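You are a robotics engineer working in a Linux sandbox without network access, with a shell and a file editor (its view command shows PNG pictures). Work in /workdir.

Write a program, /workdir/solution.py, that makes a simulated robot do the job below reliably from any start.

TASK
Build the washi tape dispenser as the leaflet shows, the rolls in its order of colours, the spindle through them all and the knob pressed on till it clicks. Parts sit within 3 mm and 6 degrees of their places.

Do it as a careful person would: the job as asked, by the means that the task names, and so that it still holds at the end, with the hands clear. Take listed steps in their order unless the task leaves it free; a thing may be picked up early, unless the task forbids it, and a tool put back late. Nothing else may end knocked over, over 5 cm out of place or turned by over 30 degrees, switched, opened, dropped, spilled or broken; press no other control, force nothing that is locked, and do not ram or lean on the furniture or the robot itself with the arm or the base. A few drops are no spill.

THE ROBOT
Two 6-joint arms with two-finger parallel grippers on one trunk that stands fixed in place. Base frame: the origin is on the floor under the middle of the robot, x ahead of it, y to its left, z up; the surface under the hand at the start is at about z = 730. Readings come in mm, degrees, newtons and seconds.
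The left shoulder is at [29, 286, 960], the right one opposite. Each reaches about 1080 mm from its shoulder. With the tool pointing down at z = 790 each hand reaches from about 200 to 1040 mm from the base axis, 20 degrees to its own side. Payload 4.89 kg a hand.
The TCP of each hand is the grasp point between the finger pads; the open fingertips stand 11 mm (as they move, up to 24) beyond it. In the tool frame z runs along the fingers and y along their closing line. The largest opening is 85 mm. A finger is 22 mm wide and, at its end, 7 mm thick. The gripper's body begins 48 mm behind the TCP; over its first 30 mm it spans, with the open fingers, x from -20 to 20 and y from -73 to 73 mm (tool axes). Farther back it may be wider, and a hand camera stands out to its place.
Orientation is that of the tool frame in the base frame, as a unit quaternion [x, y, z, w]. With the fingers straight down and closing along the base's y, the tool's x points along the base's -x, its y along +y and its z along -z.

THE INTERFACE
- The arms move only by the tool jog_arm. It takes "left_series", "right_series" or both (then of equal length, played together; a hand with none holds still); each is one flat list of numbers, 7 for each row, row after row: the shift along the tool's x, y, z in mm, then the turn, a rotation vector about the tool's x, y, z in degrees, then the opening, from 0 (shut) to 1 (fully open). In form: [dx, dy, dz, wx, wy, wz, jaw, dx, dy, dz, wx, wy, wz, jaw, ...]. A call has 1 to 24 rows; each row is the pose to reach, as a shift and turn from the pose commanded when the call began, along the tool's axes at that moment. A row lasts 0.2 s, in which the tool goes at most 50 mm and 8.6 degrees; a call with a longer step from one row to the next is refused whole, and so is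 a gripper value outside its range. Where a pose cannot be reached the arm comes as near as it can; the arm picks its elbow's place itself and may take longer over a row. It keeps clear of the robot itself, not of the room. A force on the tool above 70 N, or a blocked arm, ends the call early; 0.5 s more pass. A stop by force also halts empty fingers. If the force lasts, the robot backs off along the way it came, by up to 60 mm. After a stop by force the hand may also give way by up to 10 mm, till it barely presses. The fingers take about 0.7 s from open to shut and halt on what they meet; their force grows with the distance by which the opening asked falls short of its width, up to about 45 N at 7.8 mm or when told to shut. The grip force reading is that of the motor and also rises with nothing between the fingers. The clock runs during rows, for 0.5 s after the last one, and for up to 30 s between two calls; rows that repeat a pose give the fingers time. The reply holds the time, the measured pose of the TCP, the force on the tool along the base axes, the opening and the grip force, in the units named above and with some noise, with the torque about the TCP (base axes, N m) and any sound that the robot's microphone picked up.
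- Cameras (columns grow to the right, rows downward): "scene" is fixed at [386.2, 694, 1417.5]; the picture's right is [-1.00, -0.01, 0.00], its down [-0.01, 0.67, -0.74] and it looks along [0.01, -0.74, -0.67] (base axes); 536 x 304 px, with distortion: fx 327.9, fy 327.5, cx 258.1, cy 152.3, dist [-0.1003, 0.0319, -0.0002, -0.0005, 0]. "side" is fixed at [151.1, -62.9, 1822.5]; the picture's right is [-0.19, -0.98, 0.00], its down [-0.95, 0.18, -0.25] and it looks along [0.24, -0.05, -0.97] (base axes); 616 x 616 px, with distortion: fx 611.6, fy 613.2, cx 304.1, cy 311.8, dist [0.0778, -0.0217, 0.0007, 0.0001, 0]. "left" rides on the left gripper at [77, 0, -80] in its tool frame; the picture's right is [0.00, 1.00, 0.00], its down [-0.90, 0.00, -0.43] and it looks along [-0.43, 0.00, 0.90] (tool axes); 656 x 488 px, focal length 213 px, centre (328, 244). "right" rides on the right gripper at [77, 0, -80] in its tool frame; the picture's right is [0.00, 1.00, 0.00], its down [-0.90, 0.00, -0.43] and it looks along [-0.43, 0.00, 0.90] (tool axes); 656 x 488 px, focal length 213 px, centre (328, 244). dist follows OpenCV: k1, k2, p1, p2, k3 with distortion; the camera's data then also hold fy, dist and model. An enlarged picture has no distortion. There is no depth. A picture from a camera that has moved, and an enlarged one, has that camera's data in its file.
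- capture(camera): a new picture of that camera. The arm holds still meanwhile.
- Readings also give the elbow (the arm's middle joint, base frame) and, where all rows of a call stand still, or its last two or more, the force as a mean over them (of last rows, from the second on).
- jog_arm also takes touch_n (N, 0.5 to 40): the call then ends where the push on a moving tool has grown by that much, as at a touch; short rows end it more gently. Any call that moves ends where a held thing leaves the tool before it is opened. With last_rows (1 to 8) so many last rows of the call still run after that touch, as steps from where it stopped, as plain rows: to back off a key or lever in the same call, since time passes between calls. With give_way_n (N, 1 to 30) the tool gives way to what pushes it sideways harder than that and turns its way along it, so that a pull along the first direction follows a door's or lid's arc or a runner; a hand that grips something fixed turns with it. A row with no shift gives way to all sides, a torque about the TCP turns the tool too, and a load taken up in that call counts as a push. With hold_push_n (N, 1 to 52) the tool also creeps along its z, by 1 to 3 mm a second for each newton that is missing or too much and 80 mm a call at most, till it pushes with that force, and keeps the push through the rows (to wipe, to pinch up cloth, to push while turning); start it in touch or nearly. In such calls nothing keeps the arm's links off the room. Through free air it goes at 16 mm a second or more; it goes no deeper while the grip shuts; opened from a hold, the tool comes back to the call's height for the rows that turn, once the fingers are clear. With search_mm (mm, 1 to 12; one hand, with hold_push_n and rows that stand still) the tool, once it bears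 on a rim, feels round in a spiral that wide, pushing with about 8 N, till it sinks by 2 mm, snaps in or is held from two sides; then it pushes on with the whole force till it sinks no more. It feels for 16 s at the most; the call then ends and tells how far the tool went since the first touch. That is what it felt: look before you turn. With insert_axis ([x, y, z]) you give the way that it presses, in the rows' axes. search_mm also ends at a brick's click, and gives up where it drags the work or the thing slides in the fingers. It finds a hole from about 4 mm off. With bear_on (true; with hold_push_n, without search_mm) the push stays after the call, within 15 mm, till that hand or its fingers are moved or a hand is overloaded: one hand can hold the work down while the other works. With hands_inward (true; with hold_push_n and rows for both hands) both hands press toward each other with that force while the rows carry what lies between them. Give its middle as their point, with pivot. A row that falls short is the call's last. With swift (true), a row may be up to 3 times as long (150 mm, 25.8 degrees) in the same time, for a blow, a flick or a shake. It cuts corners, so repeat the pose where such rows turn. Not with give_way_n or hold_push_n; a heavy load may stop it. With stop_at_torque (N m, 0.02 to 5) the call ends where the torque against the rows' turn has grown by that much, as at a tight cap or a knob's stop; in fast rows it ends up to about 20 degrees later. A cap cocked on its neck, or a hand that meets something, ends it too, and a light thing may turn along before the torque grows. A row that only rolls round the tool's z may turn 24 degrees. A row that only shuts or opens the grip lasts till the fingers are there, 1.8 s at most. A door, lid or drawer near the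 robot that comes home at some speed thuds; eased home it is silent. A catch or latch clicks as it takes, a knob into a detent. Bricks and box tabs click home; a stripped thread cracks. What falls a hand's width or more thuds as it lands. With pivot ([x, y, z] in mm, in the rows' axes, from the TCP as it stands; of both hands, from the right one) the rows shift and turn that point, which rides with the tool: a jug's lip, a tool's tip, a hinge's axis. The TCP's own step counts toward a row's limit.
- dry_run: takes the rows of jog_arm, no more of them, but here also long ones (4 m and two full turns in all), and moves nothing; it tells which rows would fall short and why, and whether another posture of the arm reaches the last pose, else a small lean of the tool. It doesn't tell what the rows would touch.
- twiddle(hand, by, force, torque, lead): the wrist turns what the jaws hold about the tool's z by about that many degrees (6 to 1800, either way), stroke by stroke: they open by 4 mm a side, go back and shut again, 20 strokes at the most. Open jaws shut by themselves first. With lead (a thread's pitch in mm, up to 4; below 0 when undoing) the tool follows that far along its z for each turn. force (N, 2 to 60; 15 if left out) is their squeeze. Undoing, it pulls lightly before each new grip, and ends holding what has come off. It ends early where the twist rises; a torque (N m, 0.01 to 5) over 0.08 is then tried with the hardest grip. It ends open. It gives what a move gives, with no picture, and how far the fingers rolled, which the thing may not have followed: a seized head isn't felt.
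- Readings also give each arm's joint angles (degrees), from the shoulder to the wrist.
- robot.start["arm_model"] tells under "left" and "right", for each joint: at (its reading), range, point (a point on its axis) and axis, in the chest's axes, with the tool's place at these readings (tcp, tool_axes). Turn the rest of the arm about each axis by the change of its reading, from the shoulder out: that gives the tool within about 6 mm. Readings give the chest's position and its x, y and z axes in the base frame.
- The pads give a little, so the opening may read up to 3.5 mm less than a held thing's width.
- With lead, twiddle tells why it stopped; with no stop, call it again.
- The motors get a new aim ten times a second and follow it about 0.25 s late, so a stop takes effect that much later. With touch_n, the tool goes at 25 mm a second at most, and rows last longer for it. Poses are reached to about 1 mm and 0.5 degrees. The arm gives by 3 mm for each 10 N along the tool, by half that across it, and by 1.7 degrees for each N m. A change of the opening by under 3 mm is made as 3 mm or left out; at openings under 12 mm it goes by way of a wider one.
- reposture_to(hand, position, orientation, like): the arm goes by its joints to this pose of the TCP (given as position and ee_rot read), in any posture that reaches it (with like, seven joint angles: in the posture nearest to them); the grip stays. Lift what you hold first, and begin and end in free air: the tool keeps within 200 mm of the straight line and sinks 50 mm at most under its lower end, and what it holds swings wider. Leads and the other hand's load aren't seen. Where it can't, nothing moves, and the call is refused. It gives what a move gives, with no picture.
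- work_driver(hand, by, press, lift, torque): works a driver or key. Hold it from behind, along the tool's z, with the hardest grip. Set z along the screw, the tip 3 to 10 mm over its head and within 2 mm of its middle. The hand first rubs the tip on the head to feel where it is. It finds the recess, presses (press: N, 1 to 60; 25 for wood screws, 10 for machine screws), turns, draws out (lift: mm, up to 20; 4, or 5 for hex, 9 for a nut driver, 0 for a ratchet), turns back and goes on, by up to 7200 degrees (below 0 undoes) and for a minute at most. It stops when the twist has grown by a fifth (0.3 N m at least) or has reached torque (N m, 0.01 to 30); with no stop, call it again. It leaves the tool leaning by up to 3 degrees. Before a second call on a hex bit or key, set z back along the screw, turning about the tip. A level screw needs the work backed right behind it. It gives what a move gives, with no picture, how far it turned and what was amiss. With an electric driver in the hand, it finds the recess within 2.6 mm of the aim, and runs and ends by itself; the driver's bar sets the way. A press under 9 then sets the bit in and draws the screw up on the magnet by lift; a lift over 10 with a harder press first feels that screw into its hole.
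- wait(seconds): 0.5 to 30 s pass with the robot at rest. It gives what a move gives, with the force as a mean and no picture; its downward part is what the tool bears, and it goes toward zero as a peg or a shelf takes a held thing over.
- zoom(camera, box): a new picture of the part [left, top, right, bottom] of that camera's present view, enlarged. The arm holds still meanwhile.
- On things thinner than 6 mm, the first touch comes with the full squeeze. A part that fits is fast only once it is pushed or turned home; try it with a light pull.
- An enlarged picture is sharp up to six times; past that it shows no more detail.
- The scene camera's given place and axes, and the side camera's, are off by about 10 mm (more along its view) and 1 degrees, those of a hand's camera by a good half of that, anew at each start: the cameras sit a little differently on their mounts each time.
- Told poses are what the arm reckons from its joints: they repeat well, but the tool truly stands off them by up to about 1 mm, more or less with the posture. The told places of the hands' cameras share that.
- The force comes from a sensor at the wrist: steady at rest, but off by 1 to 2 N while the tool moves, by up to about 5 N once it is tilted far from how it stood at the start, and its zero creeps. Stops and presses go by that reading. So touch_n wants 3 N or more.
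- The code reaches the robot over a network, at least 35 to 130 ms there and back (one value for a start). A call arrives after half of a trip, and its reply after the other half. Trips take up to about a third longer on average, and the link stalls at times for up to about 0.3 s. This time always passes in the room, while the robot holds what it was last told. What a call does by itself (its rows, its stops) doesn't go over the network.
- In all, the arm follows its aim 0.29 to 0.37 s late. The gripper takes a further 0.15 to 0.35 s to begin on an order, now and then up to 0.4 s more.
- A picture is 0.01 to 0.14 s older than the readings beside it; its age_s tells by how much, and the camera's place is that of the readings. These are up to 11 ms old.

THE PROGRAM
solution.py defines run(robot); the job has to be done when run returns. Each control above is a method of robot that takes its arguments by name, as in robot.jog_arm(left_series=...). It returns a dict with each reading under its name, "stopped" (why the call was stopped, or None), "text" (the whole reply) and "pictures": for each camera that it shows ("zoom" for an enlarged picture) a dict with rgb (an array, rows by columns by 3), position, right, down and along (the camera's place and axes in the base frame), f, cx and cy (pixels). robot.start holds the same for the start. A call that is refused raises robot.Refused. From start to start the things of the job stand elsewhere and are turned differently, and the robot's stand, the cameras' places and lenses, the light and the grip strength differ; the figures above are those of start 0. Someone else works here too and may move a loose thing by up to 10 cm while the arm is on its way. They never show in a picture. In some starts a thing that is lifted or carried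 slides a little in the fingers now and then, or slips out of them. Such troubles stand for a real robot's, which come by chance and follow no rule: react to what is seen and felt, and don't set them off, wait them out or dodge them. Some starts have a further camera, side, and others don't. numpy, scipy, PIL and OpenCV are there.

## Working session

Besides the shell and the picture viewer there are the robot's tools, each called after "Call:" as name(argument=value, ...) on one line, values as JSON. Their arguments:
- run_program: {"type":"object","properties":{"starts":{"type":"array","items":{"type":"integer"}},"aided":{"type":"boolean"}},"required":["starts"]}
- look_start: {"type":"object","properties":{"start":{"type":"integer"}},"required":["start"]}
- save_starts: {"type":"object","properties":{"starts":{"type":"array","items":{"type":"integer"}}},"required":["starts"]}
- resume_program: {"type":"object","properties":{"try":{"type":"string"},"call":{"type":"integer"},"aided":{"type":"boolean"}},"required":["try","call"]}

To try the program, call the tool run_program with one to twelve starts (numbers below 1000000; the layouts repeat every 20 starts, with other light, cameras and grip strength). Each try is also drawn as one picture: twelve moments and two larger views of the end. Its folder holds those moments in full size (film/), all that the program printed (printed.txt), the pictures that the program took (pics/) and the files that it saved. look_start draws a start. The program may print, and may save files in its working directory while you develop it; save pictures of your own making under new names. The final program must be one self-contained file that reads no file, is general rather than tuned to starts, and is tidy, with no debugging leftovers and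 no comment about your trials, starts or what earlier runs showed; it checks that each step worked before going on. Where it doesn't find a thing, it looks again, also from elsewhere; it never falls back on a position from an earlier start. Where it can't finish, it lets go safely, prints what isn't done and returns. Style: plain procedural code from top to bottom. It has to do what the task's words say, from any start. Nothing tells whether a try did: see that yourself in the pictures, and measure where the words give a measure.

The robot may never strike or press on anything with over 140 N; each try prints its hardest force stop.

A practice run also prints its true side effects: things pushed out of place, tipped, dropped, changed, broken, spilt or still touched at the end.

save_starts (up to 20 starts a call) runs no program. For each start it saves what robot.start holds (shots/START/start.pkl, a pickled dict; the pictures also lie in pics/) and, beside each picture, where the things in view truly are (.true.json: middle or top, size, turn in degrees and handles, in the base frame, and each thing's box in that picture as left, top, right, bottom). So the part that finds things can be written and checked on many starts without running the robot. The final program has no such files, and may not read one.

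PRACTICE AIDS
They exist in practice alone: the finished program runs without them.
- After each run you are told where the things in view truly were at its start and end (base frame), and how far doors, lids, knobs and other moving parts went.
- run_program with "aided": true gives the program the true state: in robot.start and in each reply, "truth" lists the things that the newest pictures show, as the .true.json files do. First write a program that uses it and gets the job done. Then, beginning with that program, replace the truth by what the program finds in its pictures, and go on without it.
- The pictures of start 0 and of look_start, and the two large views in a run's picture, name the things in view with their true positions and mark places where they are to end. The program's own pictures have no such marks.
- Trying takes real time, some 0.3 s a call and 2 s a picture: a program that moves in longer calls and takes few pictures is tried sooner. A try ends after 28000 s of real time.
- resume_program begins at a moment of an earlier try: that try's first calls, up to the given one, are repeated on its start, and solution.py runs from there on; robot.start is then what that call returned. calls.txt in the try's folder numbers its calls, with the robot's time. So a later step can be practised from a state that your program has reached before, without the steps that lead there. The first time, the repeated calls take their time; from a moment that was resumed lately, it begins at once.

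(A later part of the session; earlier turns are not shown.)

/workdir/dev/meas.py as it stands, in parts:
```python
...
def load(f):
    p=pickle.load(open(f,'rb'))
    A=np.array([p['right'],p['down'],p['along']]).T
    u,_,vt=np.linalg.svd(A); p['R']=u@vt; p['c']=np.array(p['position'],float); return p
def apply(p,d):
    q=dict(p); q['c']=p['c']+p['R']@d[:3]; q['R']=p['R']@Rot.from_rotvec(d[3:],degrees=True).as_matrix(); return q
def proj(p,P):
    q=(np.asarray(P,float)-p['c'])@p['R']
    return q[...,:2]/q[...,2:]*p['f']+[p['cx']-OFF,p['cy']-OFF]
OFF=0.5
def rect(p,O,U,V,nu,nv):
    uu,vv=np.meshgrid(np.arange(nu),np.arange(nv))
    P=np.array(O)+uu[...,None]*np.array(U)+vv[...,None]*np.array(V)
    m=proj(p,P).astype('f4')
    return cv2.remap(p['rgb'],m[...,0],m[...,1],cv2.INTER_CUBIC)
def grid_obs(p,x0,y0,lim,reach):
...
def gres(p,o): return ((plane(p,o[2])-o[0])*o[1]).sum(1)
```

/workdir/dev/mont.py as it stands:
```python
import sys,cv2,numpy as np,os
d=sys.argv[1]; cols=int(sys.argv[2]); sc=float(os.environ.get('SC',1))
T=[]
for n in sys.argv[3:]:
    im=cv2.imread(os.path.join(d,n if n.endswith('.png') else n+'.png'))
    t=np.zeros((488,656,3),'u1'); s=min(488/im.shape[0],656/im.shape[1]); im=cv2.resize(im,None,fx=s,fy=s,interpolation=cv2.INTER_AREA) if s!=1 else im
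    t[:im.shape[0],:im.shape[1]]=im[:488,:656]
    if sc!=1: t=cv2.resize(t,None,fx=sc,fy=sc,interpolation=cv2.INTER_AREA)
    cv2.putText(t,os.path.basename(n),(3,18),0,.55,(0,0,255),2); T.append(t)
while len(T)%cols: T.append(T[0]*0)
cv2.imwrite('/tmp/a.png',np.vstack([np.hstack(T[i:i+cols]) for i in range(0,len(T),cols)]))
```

View /tmp/a.png

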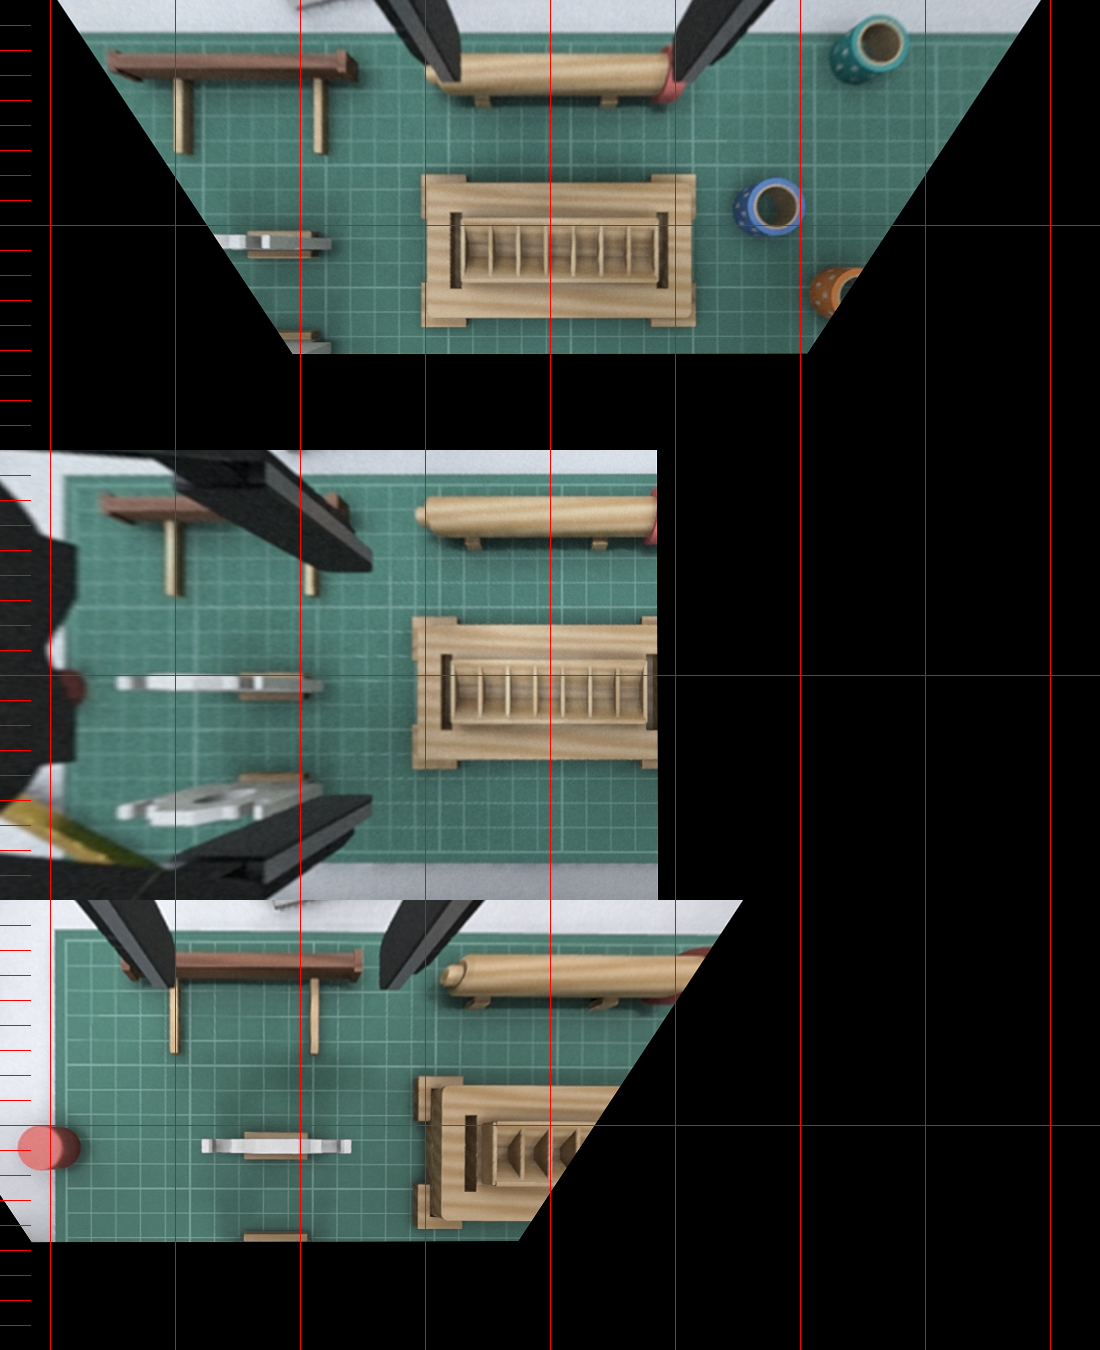

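```bash
cd /workdir; cat > dev/cal0.py <<'EOF'
import sys; sys.path.insert(0,'/workdir/dev')
from meas import *
import meas
D='/workdir/runs/004_start0/'
names={'right':['b0','b1','b2','b3','b4','b5','b6','b7','b8','s0','s1','s2','r0','r1'],'left':['c0','c1','c2','c3','c4','k0','k1','l0','l1','l2','l3','g0','g1']}
lim=(236,534,-508,268)
out={}
for h in names:
    W=[load(D+n+'w.pkl') for n in names[h]]
    R=[]
    for p in W:
        g=p['rgb'].astype('f4').mean(2); r=cv2.GaussianBlur(g,(0,0),1.5)-cv2.GaussianBlur(g,(0,0),5)
        im=p['rgb'].astype('f4'); m=cv2.erode(((im[...,1]-im[...,0])/(im[...,1]+5)>0.1).astype('u1'),np.ones((15,15)))
        R.append(r*m)
    X,Y=np.meshgrid(537-20*np.arange(16),272-20*np.arange(40)); N=np.c_[X.ravel(),Y.ravel(),np.full(X.size,738.)]
    N=np.vstack([N,N+[0,10,0],N+[10,0,0]])
    def score(d):
        s=0
        for p,r in zip(W,R):
            q=apply(p,d); uv=proj(q,N); z=((N-q['c'])@q['R'])[:,2]; ok=(z>30)&(z<260)&(uv[:,0]>0)&(uv[:,0]<655)&(uv[:,1]>0)&(uv[:,1]<487)
            u=uv[ok].round().astype(int); s+=r[u[:,1],u[:,0]].sum()
        return -s
    from scipy.optimize import differential_evolution as de
    r=de(score,[(-12,12)]*3+[(-1.5,1.5)]*3,seed=0,maxiter=40,popsize=15,polish=False); d=r.x; print(h,d.round(2),r.fun)
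    V=W+[load(D+n+'.pkl') for n in names[h]]
    x=np.r_[d,0,0,0,0]
    for it in range(3):
        O=[grid_obs(apply(p,x[:6]),537+x[6],272+x[7],lim,3) for p in V]; x0=x.copy()
        def res(x): return np.concatenate([gres(apply(p,x[:6]),o)-o[1]@(x[6:8]-x0[6:8]).tolist().__add__([0])-((o[0]-[537,272,0])*o[1])@np.r_[x[8:10]*1e-3,0] for p,o in zip(V,O)])
        r=least_squares(res,x,loss='cauchy',f_scale=.3); x=r.x; print(x.round(2),np.median(abs(r.fun)),len(r.fun))
    for n,p,o in zip([n+'w' for n in names[h]]+names[h],V,O):
        p=apply(p,x[:6])
        r=least_squares(lambda e:np.r_[gres(apply(p,e),o),e[:3]*.03,e[3:]*.3],np.zeros(6),loss='cauchy',f_scale=.2)
        q=apply(p,r.x); out[n]=q
        if n[-1]=='w': print(n,len(o[0]),(q['c']-p['c']).round(2),(p['R']@r.x[3:]).round(2),np.median(abs(r.fun)).round(3))
pickle.dump(out,open('/workdir/dev/cal0.pkl','wb'))
EOF
time python3 dev/cal0.py
```

```text
right [ 8.72  3.57 -2.81 -0.01 -0.12 -0.02] -37238.2109375
[ 6.96  1.3  -3.96 -0.13 -0.06 -0.02 -2.22 -1.65  0.38  0.15] 0.13819848103769106 8211
[ 6.87  1.22 -4.01 -0.14 -0.06 -0.02 -2.28 -1.71  0.47  0.18] 0.12099010940861395 8567
[ 6.87  1.21 -4.01 -0.14 -0.06 -0.02 -2.28 -1.71  0.47  0.18] 0.12100838218006515 8567
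b0w 814 [ 0.32  0.32 -0.01] [-0.03  0.07 -0.01] 0.131
b1w 556 [ 0.06  0.23 -0.03] [-0.    0.02 -0.01] 0.102
b2w 539 [0.05 0.11 0.  ] [ 0.01  0.02 -0.  ] 0.091
b3w 607 [0.35 0.17 0.17] [-0.03  0.02  0.01] 0.127
b4w 674 [0.28 0.14 0.19] [-0.03  0.06 -0.02] 0.071
b5w 471 [ 0.17  0.1  -0.06] [-0.1   0.01 -0.02] 0.102
b6w 252 [0.22 0.67 0.15] [-0.05  0.01  0.04] 0.043
b7w 288 [0.26 0.44 0.  ] [-0.1   0.05  0.  ] 0.057
b8w 668 [0.04 0.03 0.06] [ 0.    0.01 -0.  ] 0.071
s0w 393 [ 0.06  0.16 -0.09] [-0.03  0.02  0.  ] 0.062
s1w 267 [ 0.26  0.09 -0.05] [ 0.02  0.04 -0.01] 0.04
s2w 305 [-0.04 -0.05 -0.2 ] [ 0.01  0.01 -0.  ] 0.04
r0w 561 [-0.01  0.16 -0.04] [ 0.01  0.02 -0.  ] 0.072
r1w 538 [ 0.18  0.02 -0.19] [-0.02 -0.02  0.02] 0.116
left [ 3.39  5.49 -0.65  0.48 -0.2  -0.26] -31760.837890625
[ 1.65  4.26 -1.23  0.29 -0.16 -0.28 -1.24 -1.76 -0.4  -0.83] 0.16335230998608147 6750
[ 1.65  4.26 -1.23  0.29 -0.16 -0.28 -1.23 -1.76 -0.38 -0.83] 0.1612630984335013 6356
[ 1.65  4.26 -1.23  0.29 -0.16 -0.28 -1.23 -1.76 -0.38 -0.84] 0.16104237629000462 6353
c0w 652 [-0.3  -0.04  0.25] [-0.03  0.01 -0.01] 0.097
c1w 645 [0.18 0.02 0.08] [-0.02  0.03  0.  ] 0.121
c2w 383 [ 0.53  0.19 -0.02] [-0.05  0.07 -0.01] 0.163
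c3w 606 [-0.01 -0.09  0.27] [-0.02  0.02 -0.01] 0.052
c4w 496 [-0.22  0.04 -0.03] [-0.01 -0.05 -0.01] 0.066
k0w 520 [-0.11  0.21  0.02] [-0.02 -0.   -0.02] 0.034
k1w 406 [ 0.16  0.04 -0.11] [-0.01 -0.01 -0.  ] 0.045
l0w 224 [-0.57 -0.37  0.06] [-0.02 -0.02 -0.02] 0.047
l1w 124 [-0.15 -0.29 -0.06] [-0.05  0.03 -0.01] 0.022
l2w 216 [ 0.3  -0.06 -0.05] [-0.03  0.01 -0.02] 0.062
l3w 374 [ 0.02 -0.46  0.11] [-0.02 -0.01 -0.01] 0.04
g0w 379 [-0.17  0.09  0.09] [-0.01 -0.02 -0.01] 0.057
g1w 564 [-0.21  0.17  0.11] [-0.01  0.   -0.02] 0.054
real	0m19.091s
user	0m19.678s
sys	0m0.627s
```

```bash
cd /workdir; cat > dev/cal1.py <<'EOF'
import sys; sys.path.insert(0,'/workdir/dev')
from meas import *
C=pickle.load(open('/workdir/dev/cal0.pkl','rb')); lim=(236,534,-508,268)
for n in [n for n in C if n[-1]!='w']:
    W,Z=C[n+'w'],C[n]
    o=[grid_obs(p,535,270,lim,2) for p in (W,Z)]
    Z2=dict(Z); 
    r=least_squares(lambda e:np.r_[gres(apply(W,e),o[0]),3*gres(apply(Z,e),o[1]),e[:3]*.03,e[3:]*.3],np.zeros(6),loss='cauchy',f_scale=.2)
    C[n+'w']=apply(W,r.x); Z=apply(Z,r.x)
    r=least_squares(lambda e:np.r_[gres(apply(Z,e),o[1]),e[:3]*1,e[3:]*3],np.zeros(6),loss='cauchy',f_scale=.2)
    C[n]=apply(Z,r.x)
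pickle.dump(C,open('/workdir/dev/cal1.pkl','wb'))
def ruled(p,O,U,V,ur,vr,s,step=5):
    O,U,V=map(np.array,(O,U,V))
    im=rect(p,O+U*ur[0]+V*vr[1],U/s,-V/s,int((ur[1]-ur[0])*s),int((vr[1]-vr[0])*s)).copy()
    for u in range(ur[0],ur[1]+1):
        for v in range(vr[0],vr[1]+1):
            x,y=int(round((u-ur[0])*s)),int(round((vr[1]-v)*s))
            if u%step==0 and v%step==0: cv2.circle(im,(x,y),1,(255,0,0),-1)
            if u%10==0 and v==vr[0]+1: cv2.putText(im,str(u),(x-8,y),0,.4,(0,0,255),1)
            if v%10==0 and u==ur[0]+1: cv2.putText(im,str(v),(x-5,y+4),0,.4,(0,0,255),1)
    return im
if __name__=='__main__':
    a=ruled(C['c2'],[286,100,738],[0,1,0],[0,0,1],(-50,50),(-2,60),10)
    b=ruled(C['c1'],[366,100,738],[0,1,0],[0,0,1],(-50,50),(-2,60),10)
    cv2.imwrite('/tmp/a.png',np.vstack([a,b])[:,:,::-1])
EOF
python3 dev/cal1.py
```

```text
(no output)
```

View /tmp/a.png

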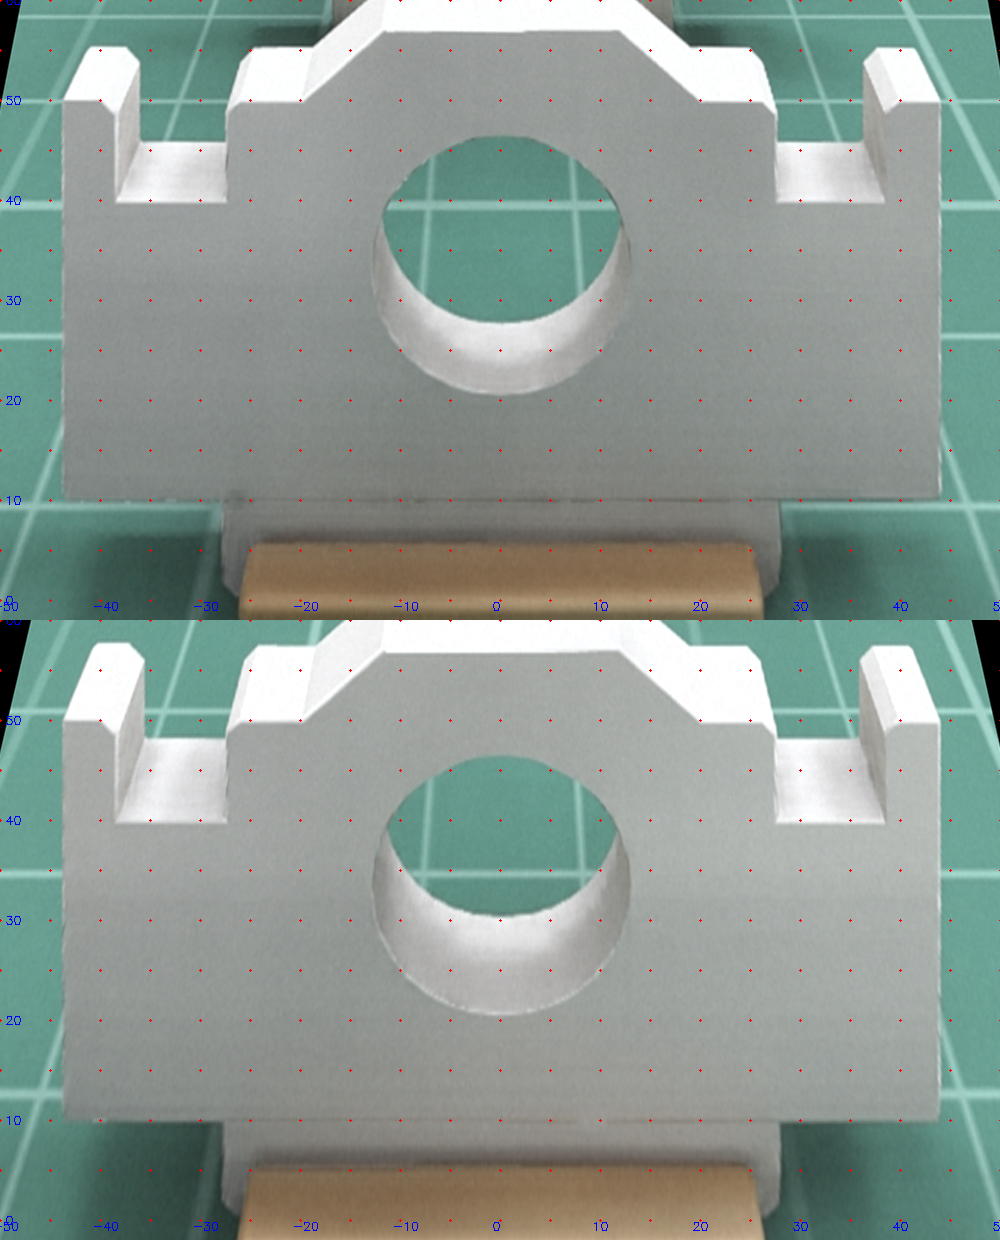

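```bash
cd /workdir; cat > dev/m2.py <<'EOF'
import sys; sys.path.insert(0,'/workdir/dev')
from meas import *
C=pickle.load(open('/workdir/dev/cal1.pkl','rb'))
src=open('/workdir/dev/cal1.py').read(); exec(src[src.index('def ruled'):src.index("if __name__")])
def tri(obs):
    A=np.zeros((3,3));b=np.zeros(3)
    for n,u,v in obs:
        p=C[n]; d=p['R']@np.array([(u-p['cx']+OFF)/p['f'],(v-p['cy']+OFF)/p['f'],1]); d/=np.linalg.norm(d); M=np.eye(3)-np.outer(d,d); A+=M; b+=M@p['c']
    return np.linalg.solve(A,b)
if __name__=='__main__':
    B=np.array([365,-120,738])
    print('slot corner',tri([('b1',111,66.5),('b7',497,49.5)])-B, tri([('b1',162.5,66.5),('b7',490,113)])-B,tri([('b1',152.5,393),('b7',59,49.5)])-B)
    print('slot floor',tri([('b7',88,82),('b1',168,378)])-B)
    z=tri([('b1',111,66.5),('b7',497,49.5)])[2]
    a=ruled(C['b1'],[365,-120,z],[0,1,0],[-1,0,0],(-105,-5),(-55,45),7)
    b=ruled(C['b1'],[365,-120,766],[0,1,0],[-1,0,0],(-105,-5),(-55,45),7)
    c=ruled(C['b7'],[365,-120-47.5-1,738],[1,0,0],[0,0,1],(-35,35),(0,40),10)
    d=ruled(C['s1'],[495,-116,756],[0,1,0],[-1,0,0],(40,110),(-20,20),10)
    e=ruled(C['s2'],[495,-116,756],[0,1,0],[-1,0,0],(-110,-40),(-20,20),10)
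    f=ruled(C['r0'],[398,-284,753],[0,1,0],[-1,0,0],(-35,35),(-24,24),10)[40:440]
    cv2.imwrite('/tmp/a.png',np.vstack([np.hstack([a,b]),np.hstack([c,f]),np.hstack([e,d])])[:,:,::-1])
EOF
python3 dev/m2.py
```

```text
slot corner [-28.5862292  -80.8108491   17.34647586] [-28.77068402 -71.9128833   17.24794066] [ 28.49686701 -80.82718958  17.26470251]
slot floor [ 25.19118558 -76.88393321  18.26367302]
```

View /tmp/a.png

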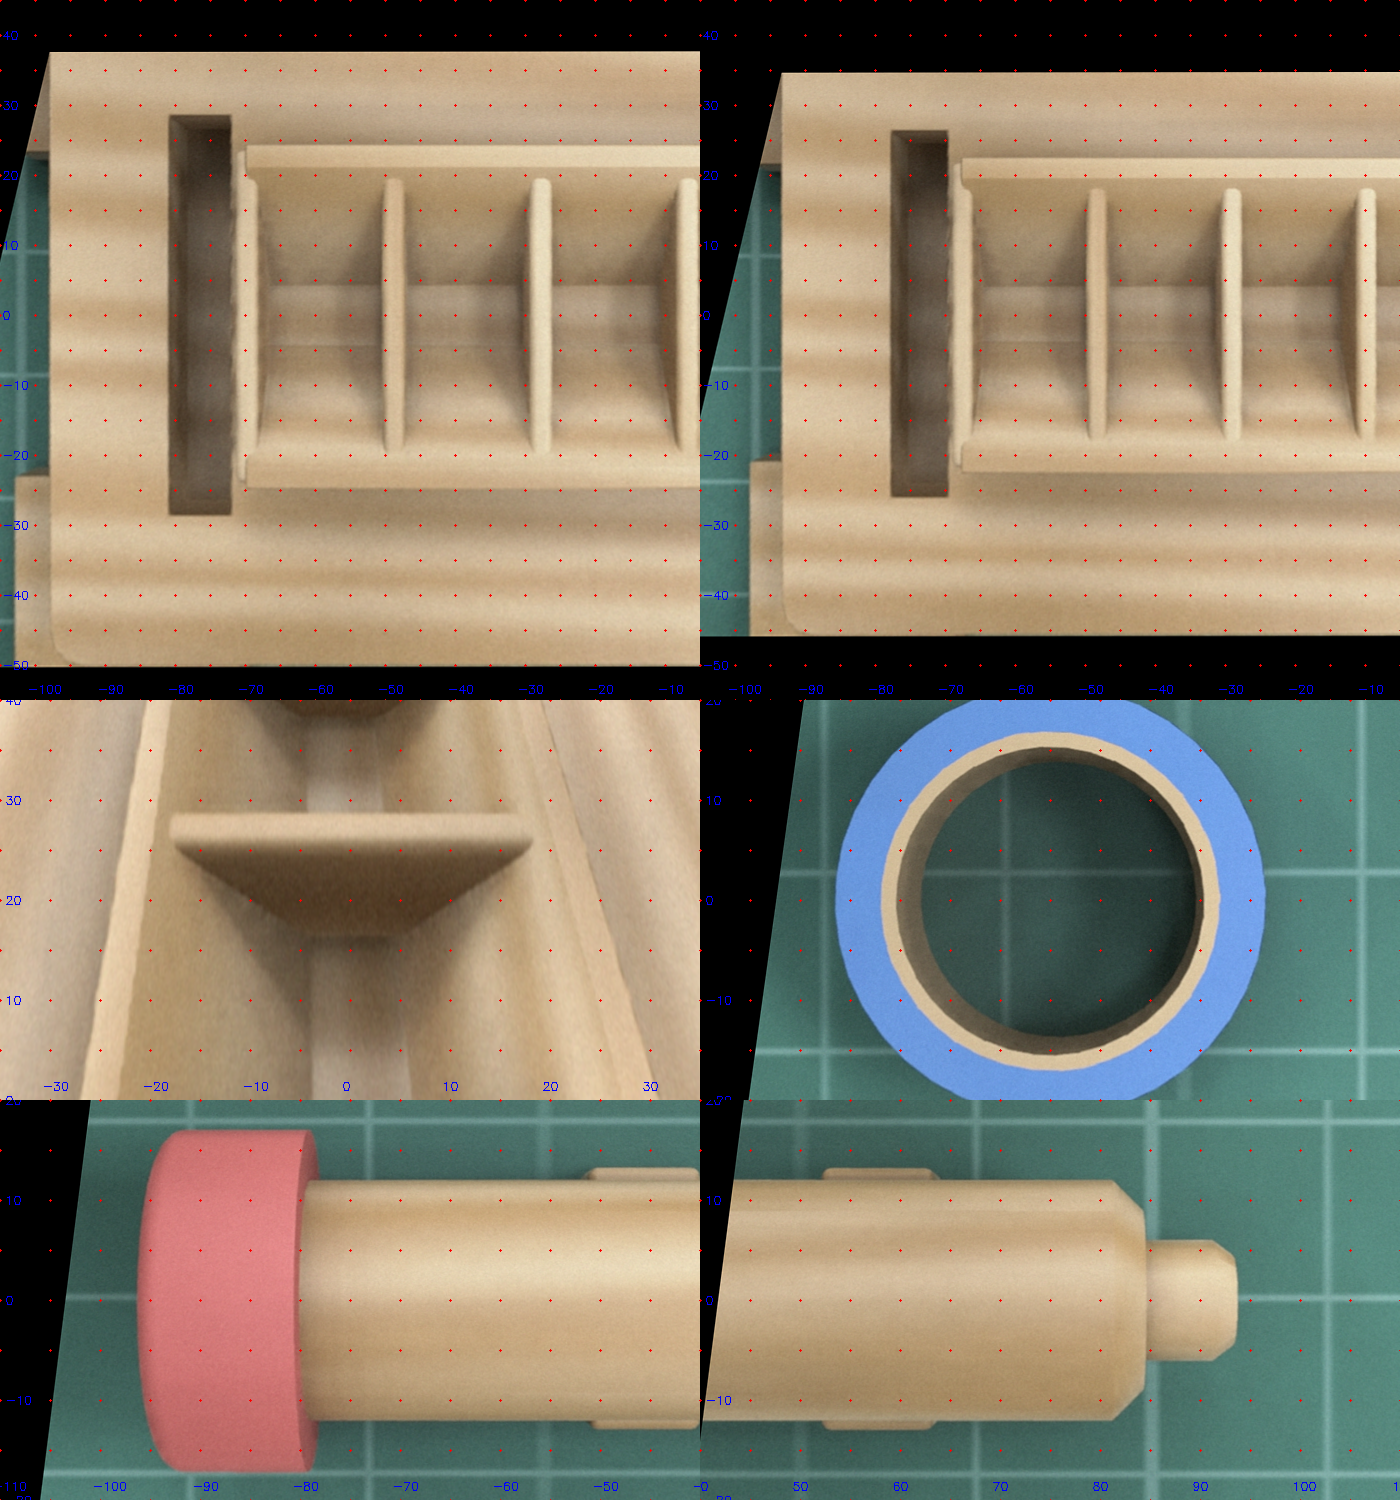

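```bash
cd /workdir
cat > dev/lib2.py <<'EOF'
import numpy as np, cv2, pickle
from scipy.spatial.transform import Rotation as Rot
S = {'cmd': {}, 'jaw': {'left': 1., 'right': 1.}}
def rot(ax, a): return Rot.from_euler(ax, a, degrees=True).as_matrix()
D0 = np.diag([-1., 1., -1.])
def down(yaw=0.0, pitch=0.0, roll=0.0): return rot('z', yaw) @ rot('y', pitch) @ rot('x', roll) @ D0
def pose(h):
    r = S['last']
    return np.array(r[h + '_position'], float), Rot.from_quat(r[h + '_ee_rot']).as_matrix()
def go(robot, h, p=None, R=None, jaw=None, step=40., turn=8., hold=0, tag='', **kw):
    p0, R0 = S['cmd'].get(h) or pose(h)
    if R is None: R = R0
    if p is None: p = p0
    if jaw is not None: S['jaw'][h] = jaw / 85
    p = np.array(p, float)
    w = Rot.from_matrix(R0.T @ R).as_rotvec(degrees=True)
    d = R0.T @ (p - p0)
    n = max(1, int(np.ceil(max(np.linalg.norm(d) / step, np.linalg.norm(w) / turn))))
    m = min(n, 24 - hold)
    rows = []
    for i in list(range(1, m + 1)) + [m] * hold:
        rows += list(d * i / n) + list(w * i / n) + [S['jaw'][h]]
    r = robot.jog_arm(**{h + '_series': [float(v) for v in rows]}, **kw)
    S['last'] = r
    S['cmd'][h] = (p0 + R0 @ d * m / n, R0 @ Rot.from_rotvec(w * m / n, degrees=True).as_matrix())
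    if n > m and not r['stopped']:
        return go(robot, h, p, R, jaw, step, turn, hold, tag, **kw)
    pm, Rm = pose(h)
    print(tag, h[0], np.round(p, 1), 'err', np.round(pm - p, 1), np.round(Rot.from_matrix(Rm @ R.T).as_rotvec(degrees=True), 1), 'F', r[h + '_wrist_force'], r[h + '_width'], r[h + '_finger_force'], r['stopped'] or '', r['time'])
    known = [l for l in r['text'].split('\n') if not l.startswith(('left_', 'right_', 'time', 'chest')) and 'joints allow' not in l]
    if known: print('   >>', known)
    if r['stopped']: S['cmd'][h] = None
    return r
def shot(robot, name, cam, box=None):
    r = robot.capture(camera=cam) if box is None else robot.zoom(camera=cam, box=[int(v) for v in box])
    p = dict(r['pictures'][cam if box is None else 'zoom'])
    cv2.imwrite(name + '.png', p['rgb'][:, :, ::-1])
    if cam in ('left', 'right'): p['tool'] = pose(cam); p['width'] = S['last'][cam + '_width']
    pickle.dump(p, open(name + '.pkl', 'wb'))
    return p
HAND = [218, 200, 438, 364]
EOF
cat dev/lib2.py > solution.py; cat >> solution.py <<'EOF'
def run(robot):
    S['last'] = robot.start
    go(robot, 'left', [400, 300, 950], down(-90))
    go(robot, 'right', [398, -284, 850], down(), jaw=62)
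    for k in range(3): go(robot, 'right', tag='zero')
    for k in range(1, 5): go(robot, 'right', [398 + .3 * k, -284, 850], tag='small')
    for k in range(3, -1, -1): go(robot, 'right', [398 + .3 * k, -284, 850], tag='back')
    go(robot, 'right', [398, -284, 790])
    go(robot, 'right', [398, -284, 762], step=10)
    go(robot, 'right', jaw=38, tag='grip')
    go(robot, 'right', [398, -284, 830])
    shot(robot, 'h0', 'right', HAND)
    H = np.array([450., -20, 850])
    Rg = rot('x', 60) @ down(0); Rt = rot('x', -30) @ down(-90)
    go(robot, 'right', [420, -200, 870])
    go(robot, 'right', H - Rg[:, 2] * 16.5, Rg)
    print(S['last']['right_joint angles'])
    go(robot, 'left', H - Rt[:, 2] * 120, Rt, jaw=64)
    print(S['last']['left_joint angles'])
    shot(robot, 'h1', 'left')
    go(robot, 'left', H - Rt[:, 2] * 50, Rt)
    shot(robot, 'h2', 'left', HAND)
    go(robot, 'left', H - Rt[:, 2] * 15, Rt, step=10)
    shot(robot, 'h3', 'left', HAND)
    shot(robot, 'h3s', 'scene', [130, 60, 330, 200])
    go(robot, 'left', jaw=38, tag='take')
    print(S['last']['right_wrist_force'])
    go(robot, 'right', jaw=58, tag='let')
    go(robot, 'right', H - Rg[:, 2] * 100, Rg)
    shot(robot, 'h4', 'left', HAND)
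    go(robot, 'right', [420, -350, 900], down())
    go(robot, 'left', [365, -120 - 38.2, 830], down(-90))
    shot(robot, 'h5', 'left', HAND)
    go(robot, 'left', [365, -120 - 38.2, 810])
    go(robot, 'left', [365, -120 - 38.2, 790], touch_n=4, step=2)
    shot(robot, 'h6', 'left', HAND)
    go(robot, 'left', jaw=52)
    go(robot, 'left', [365, -120 - 38.2, 850])
    shot(robot, 'h7', 'left', HAND)
EOF
```

```text
(no output)
```

Call:
run_program(starts=[0])

```text
start 0: the program ran to its end; ended at 43 s after 40 calls; force stops 0; side effects: none; picture: runs/005_start0/film.png
truly, at the start (base frame, mm): white cheek middle [370.0, 100.0, 766.0], turned 0.0 degrees; white cheek middle [290.0, 100.0, 766.0], turned 0.0 degrees; pink washi roll middle [222.0, -333.0, 745.0], turned 62.0 degrees; orange washi roll middle [330.0, -347.0, 745.0], turned -132.0 degrees; yellow washi roll middle [267.0, -491.0, 745.0], turned 124.0 degrees; green washi roll middle [408.0, -489.0, 745.0], turned 144.0 degrees; teal washi roll middle [522.0, -363.0, 745.0], turned -1.0 degrees; blue washi roll middle [398.0, -284.0, 745.0], turned 2.0 degrees; purple washi roll middle [238.0, -405.0, 745.0], turned 24.0 degrees; wooden spindle middle [495.0, -116.0, 756.0], turned -81.0 degrees; gold front bar middle [250.0, 258.0, 744.0], turned -117.0 degrees; wooden back rail middle [505.0, 125.0, 751.0], turned -90.0 degrees; red end knob middle [368.0, 275.0, 746.0], turned 122.0 degrees; dispenser leaflet middle [714.0, -77.0, 863.0], turned -75.0 degrees; shut green tin middle [607.0, 375.0, 740.0], turned -85.0 degrees; shut purple tin middle [500.0, 380.0, 740.0], turned -78.0 degrees
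truly, at the end (base frame, mm): white cheek middle [370.0, 100.0, 766.0], turned 0.0 degrees; white cheek middle [290.0, 100.0, 766.0], turned 0.0 degrees; pink washi roll middle [222.0, -333.0, 745.0], turned 62.0 degrees; orange washi roll middle [330.0, -347.0, 745.0], turned -132.0 degrees; yellow washi roll middle [267.0, -491.0, 745.0], turned 124.0 degrees; green washi roll middle [408.0, -489.0, 745.0], turned 144.0 degrees; teal washi roll middle [522.0, -363.0, 745.0], turned -1.0 degrees; blue washi roll middle [365.0, -159.0, 779.0], turned 0.0 degrees; purple washi roll middle [238.0, -405.0, 745.0], turned 24.0 degrees; wooden spindle middle [495.0, -116.0, 756.0], turned -81.0 degrees; gold front bar middle [250.0, 258.0, 744.0], turned -117.0 degrees; wooden back rail middle [505.0, 125.0, 751.0], turned -90.0 degrees; red end knob middle [368.0, 275.0, 746.0], turned 122.0 degrees; dispenser base middle [365.0, -120.0, 752.0], turned -90.0 degrees; green project board middle [385.0, -120.0, 738.0], turned -90.0 degrees; red ribbon reel middle [500.0, -620.0, 739.0], turned -90.0 degrees
-284.   850. ] err [ 0.1 -0.3 -0.1] [0. 0. 0.] F [-0.4, 0.0, 0.0] 62.5 0.1  12.0
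back r [ 398.6 -284.   850. ] err [ 0.4 -0.3 -0.1] [0. 0. 0.] F [-0.4, 0.0, -0.1] 62.5 0.1  12.8
back r [ 398.3 -284.   850. ] err [-0.2 -0.2  0.1] [0. 0. 0.] F [-0.5, 0.0, 0.1] 62.5 0.1  13.7
back r [ 398. -284.  850.] err [ 0.1 -0.2  0.1] [0. 0. 0.] F [-0.6, -0.2, 0.2] 62.5 0.1  14.5
 r [ 398. -284.  790.] err [-0.1 -0.1  0.7] [0. 0. 0.] F [-0.1, 0.1, 0.5] 62.5 0.1  15.6
 r [ 398. -284.  762.] err [-0.5 -0.1  0.7] [0. 0. 0.] F [-0.4, -0.1, 0.3] 62.5 0.0  16.8
grip r [ 398. -284.  762.] err [-0.5 -0.1  0.3] [0. 0. 0.] F [-0.4, 0.0, 0.1] 41.4 16.4  18.9
 r [ 398. -284.  830.] err [-0.5 -0.2  0.1] [0.  0.1 0. ] F [-0.1, -0.1, -0.6] 41.4 16.2  19.9
 r [ 420. -200.  870.] err [-0.1  0.1  0.6] [0. 0. 0.] F [-0.5, -0.1, -0.6] 41.4 16.6  21.4
 r [450.  -34.3 858.2] err [ 0.5 -0.5  0. ] [0.  0.2 0.1] F [0.0, 0.0, 0.8] 41.4 16.6  23.7
[6.0, 27.3, 0.0, 135.8, 173.0, 30.5, 11.6]
 l [450.   40.  953.9] err [-0.9 -0.8  0.3] [0.2 0.2 0. ] F [1.5, 0.3, -1.8] 64.4 0.0  25.7
[17.1, 5.0, 0.0, 121.9, 136.3, 61.5, -70.5]
 l [450.    5.  893.3] err [0.2 0.  0.2] [ 0.   0.2 -0. ] F [1.7, 0.3, -1.0] 64.4 0.1  26.9
 l [450.  -12.5 863. ] err [-0.6  0.  -0.1] [ 0.   0.2 -0. ] F [1.8, -0.5, -1.0] 64.4 0.0  28.4
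take l [450.  -12.5 863. ] err [0.2 0.  0.4] [0.  0.  0.2] F [3.3, 1.3, -0.7] 42.5 16.6  30.6
[-2.0, -1.7, 1.0]
let r [450.  -34.3 858.2] err [-0.3 -0.8  0.5] [-0.1 -0.2  0.1] F [-0.3, 0.6, 1.3] 58.1 0.2  31.9
 r [ 450.  -106.6  900. ] err [-0.2 -1.  -0.2] [0.2 0.1 0.1] F [-0.4, 0.8, 1.2] 58.1 0.2  33.1
 r [ 420. -350.  900.] err [-0.4  0.2  0.6] [ 0.  -0.1 -0.1] F [-0.5, 0.3, 0.0] 58.1 0.1  35.5
 l [ 365.  -158.2  830. ] err [-0.8  0.   0.1] [-0.   0.2  0.1] F [0.6, 0.2, -0.3] 41.4 14.3  37.1
 l [ 365.  -158.2  810. ] err [0.2 0.2 0.7] [-0.1  0.1  0.1] F [0.2, 0.0, -0.1] 41.4 13.6  38.1
 l [ 365.  -158.2  790. ] err [-0.5 -0.2  4.4] [0.  0.2 0.1] F [1.0, -0.1, 0.6] 41.4 13.9 stopped in row 11 (left hand): the force on the tool changed by as much as was asked; the commanded pose now lies on the row's line, as far along as the tool got 40.9
   >> ["stopped in row 11 (left hand): the force on the tool changed by as much as was asked; the commanded pose now lies on the row's line, as far along as the tool got"]
 l [ 364.5 -158.4  794.4] err [-0.1  0.   0.1] [0. 0. 0.] F [0.7, 0.2, 0.3] 52.2 0.1  42.2
 l [ 365.  -158.2  850. ] err [-0.3  0.   0.1] [-0.1 -0.1  0. ] F [0.6, 0.2, -0.2] 52.2 0.1  43.3
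```

```bash
cd /workdir; head -10 runs/005_start0/printed.txt | cut -c1-100; SC=0.7 python3 dev/mont.py runs/005_start0 3 h0 h2 h3 h3s h4 h5 h6 h7 h1
```

```text
 l [400. 300. 950.] err [-0.1 -0.1 -0.3] [-0.2 -0.2 -0.1] F [0.2, 0.9, -0.4] 85.1 0.2  3.1
 r [ 398. -284.  850.] err [-0.5 -0.1 -0.3] [-0.1  0.   0. ] F [-0.2, 0.3, 0.1] 62.5 0.1  5.1
zero r [ 398. -284.  850.] err [ 0.  -0.2  0. ] [0. 0. 0.] F [-0.2, 0.1, 0.3] 62.5 0.1  6.0
zero r [ 398. -284.  850.] err [ 0.  -0.2  0. ] [0. 0. 0.] F [-0.2, -0.2, 0.4] 62.5 0.0  6.8
zero r [ 398. -284.  850.] err [ 0.  -0.3  0. ] [0. 0. 0.] F [-0.4, 0.0, 0.2] 62.5 0.1  7.7
small r [ 398.3 -284.   850. ] err [-0.3 -0.3  0. ] [0. 0. 0.] F [0.0, -0.1, 0.5] 62.5 0.0  8.6
small r [ 398.6 -284.   850. ] err [-0.6 -0.2  0. ] [0. 0. 0.] F [0.2, 0.0, 0.2] 62.5 0.0  9.4
small r [ 398.9 -284.   850. ] err [ 0.1 -0.3 -0.1] [0. 0. 0.] F [-0.3, -0.1, 0.2] 62.5 0.0  10.3
small r [ 399.2 -284.   850. ] err [-0.2 -0.3 -0.1] [0. 0. 0.] F [-0.4, 0.2, 0.0] 62.5 0.1  11.1
back r [ 398.9 -284.   850. ] err [ 0.1 -0.3 -0.1] [0. 0. 0.] F [-0.4, 0.0, 0.0] 62.5 0.1  12.0
```

View /tmp/a.png

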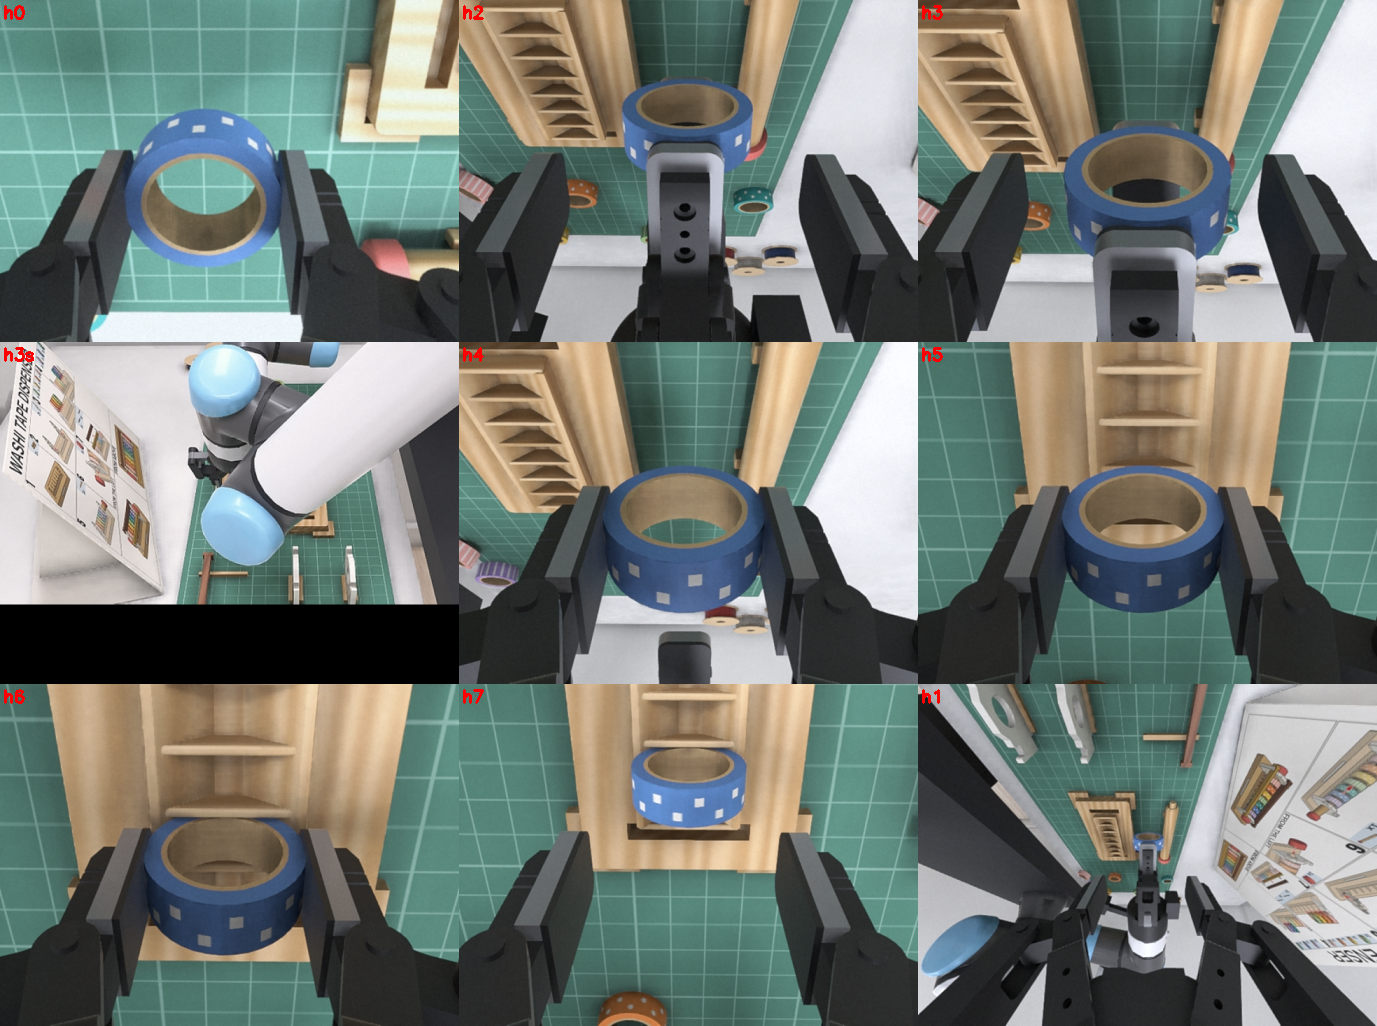

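```bash
cd /workdir
cat dev/lib2.py > solution.py; cat >> solution.py <<'EOF'
def run(robot):
    S['last'] = robot.start
    bx, by = 365, -120
    go(robot, 'right', [450, -420, 950], down())
    for k, (x, y) in enumerate([(370, by - 76.5), (290, by + 76.5)]):
        go(robot, 'left', [x, 100, 860], down(-90), jaw=30)
        go(robot, 'left', [x, 100, 800], step=20)
        go(robot, 'left', jaw=0, tag='grip')
        go(robot, 'left', [x, 100, 870], step=20)
        go(robot, 'left', [bx, y, 870], down(0))
        go(robot, 'left', [bx, y, 822], hold=2)
        shot(robot, 'c%d' % k, 'left', [218, 150, 438, 364])
        go(robot, 'left', [bx, y, 803], touch_n=6, step=2, tag='ins')
        go(robot, 'left', jaw=20)
        go(robot, 'left', [bx, y, 880])
    go(robot, 'left', [420, 250, 900], down(-30), jaw=60)
    Rs = rot('x', 35) @ down(90)
    def tcp(c, R, d): return np.array(c, float) - d * R[:, 2]
    hy = -116 - 78.4 - 11
    go(robot, 'right', tcp([495, hy, 830], Rs, 14), Rs, jaw=50)
    go(robot, 'right', tcp([495, hy, 756], Rs, 14), step=15)
    go(robot, 'right', jaw=0, tag='grip')
    go(robot, 'right', tcp([495, hy, 800], Rs, 14), step=15)
    shot(robot, 's0', 'right', [178, 0, 478, 364])
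    go(robot, 'right', tcp([495, by - 80.5 - 183 - 5, 800], Rs, 14))
    go(robot, 'right', tcp([bx, by - 80.5 - 183 - 5, 778.5], Rs, 14), hold=2)
    shot(robot, 's1', 'right', [178, 0, 478, 364])
    go(robot, 'right', tcp([bx, by - 80.5 - 120, 778.5], Rs, 14), step=5, touch_n=6)
    go(robot, 'right', tcp([bx, by - 80.5 - 30, 778.5], Rs, 14), step=5, touch_n=6)
    go(robot, 'right', tcp([bx, by - 80.5 - 8, 778.5], Rs, 14), step=2, touch_n=6)
    shot(robot, 's2', 'right', [178, 0, 478, 364])
    go(robot, 'right', jaw=50)
    go(robot, 'right', tcp([bx, by - 130, 830], Rs, 14))
    go(robot, 'right', [bx, by - 115, 850], down(90), jaw=0)
    go(robot, 'right', [bx, by - 115, 793])
    go(robot, 'right', [bx, by - 100, 793], touch_n=4, step=1.5, tag='fence')
    Rk = down(-45, -30)
    go(robot, 'left', tcp([368, 275, 830], Rk, 14), Rk, jaw=50)
    print(robot.dry_run(left_series=[0, 0, 100, 0, 0, 0, .5, 200, 0, 0, 0, 0, 0, .5]))
    Rk = down(0, -30)
    Rk = down(90, -30)
    go(robot, 'left', tcp([368, 275, 830], Rk, 14), Rk, jaw=50)
    shot(robot, 'k0', 'left')
EOF
```

```text
(no output)
```

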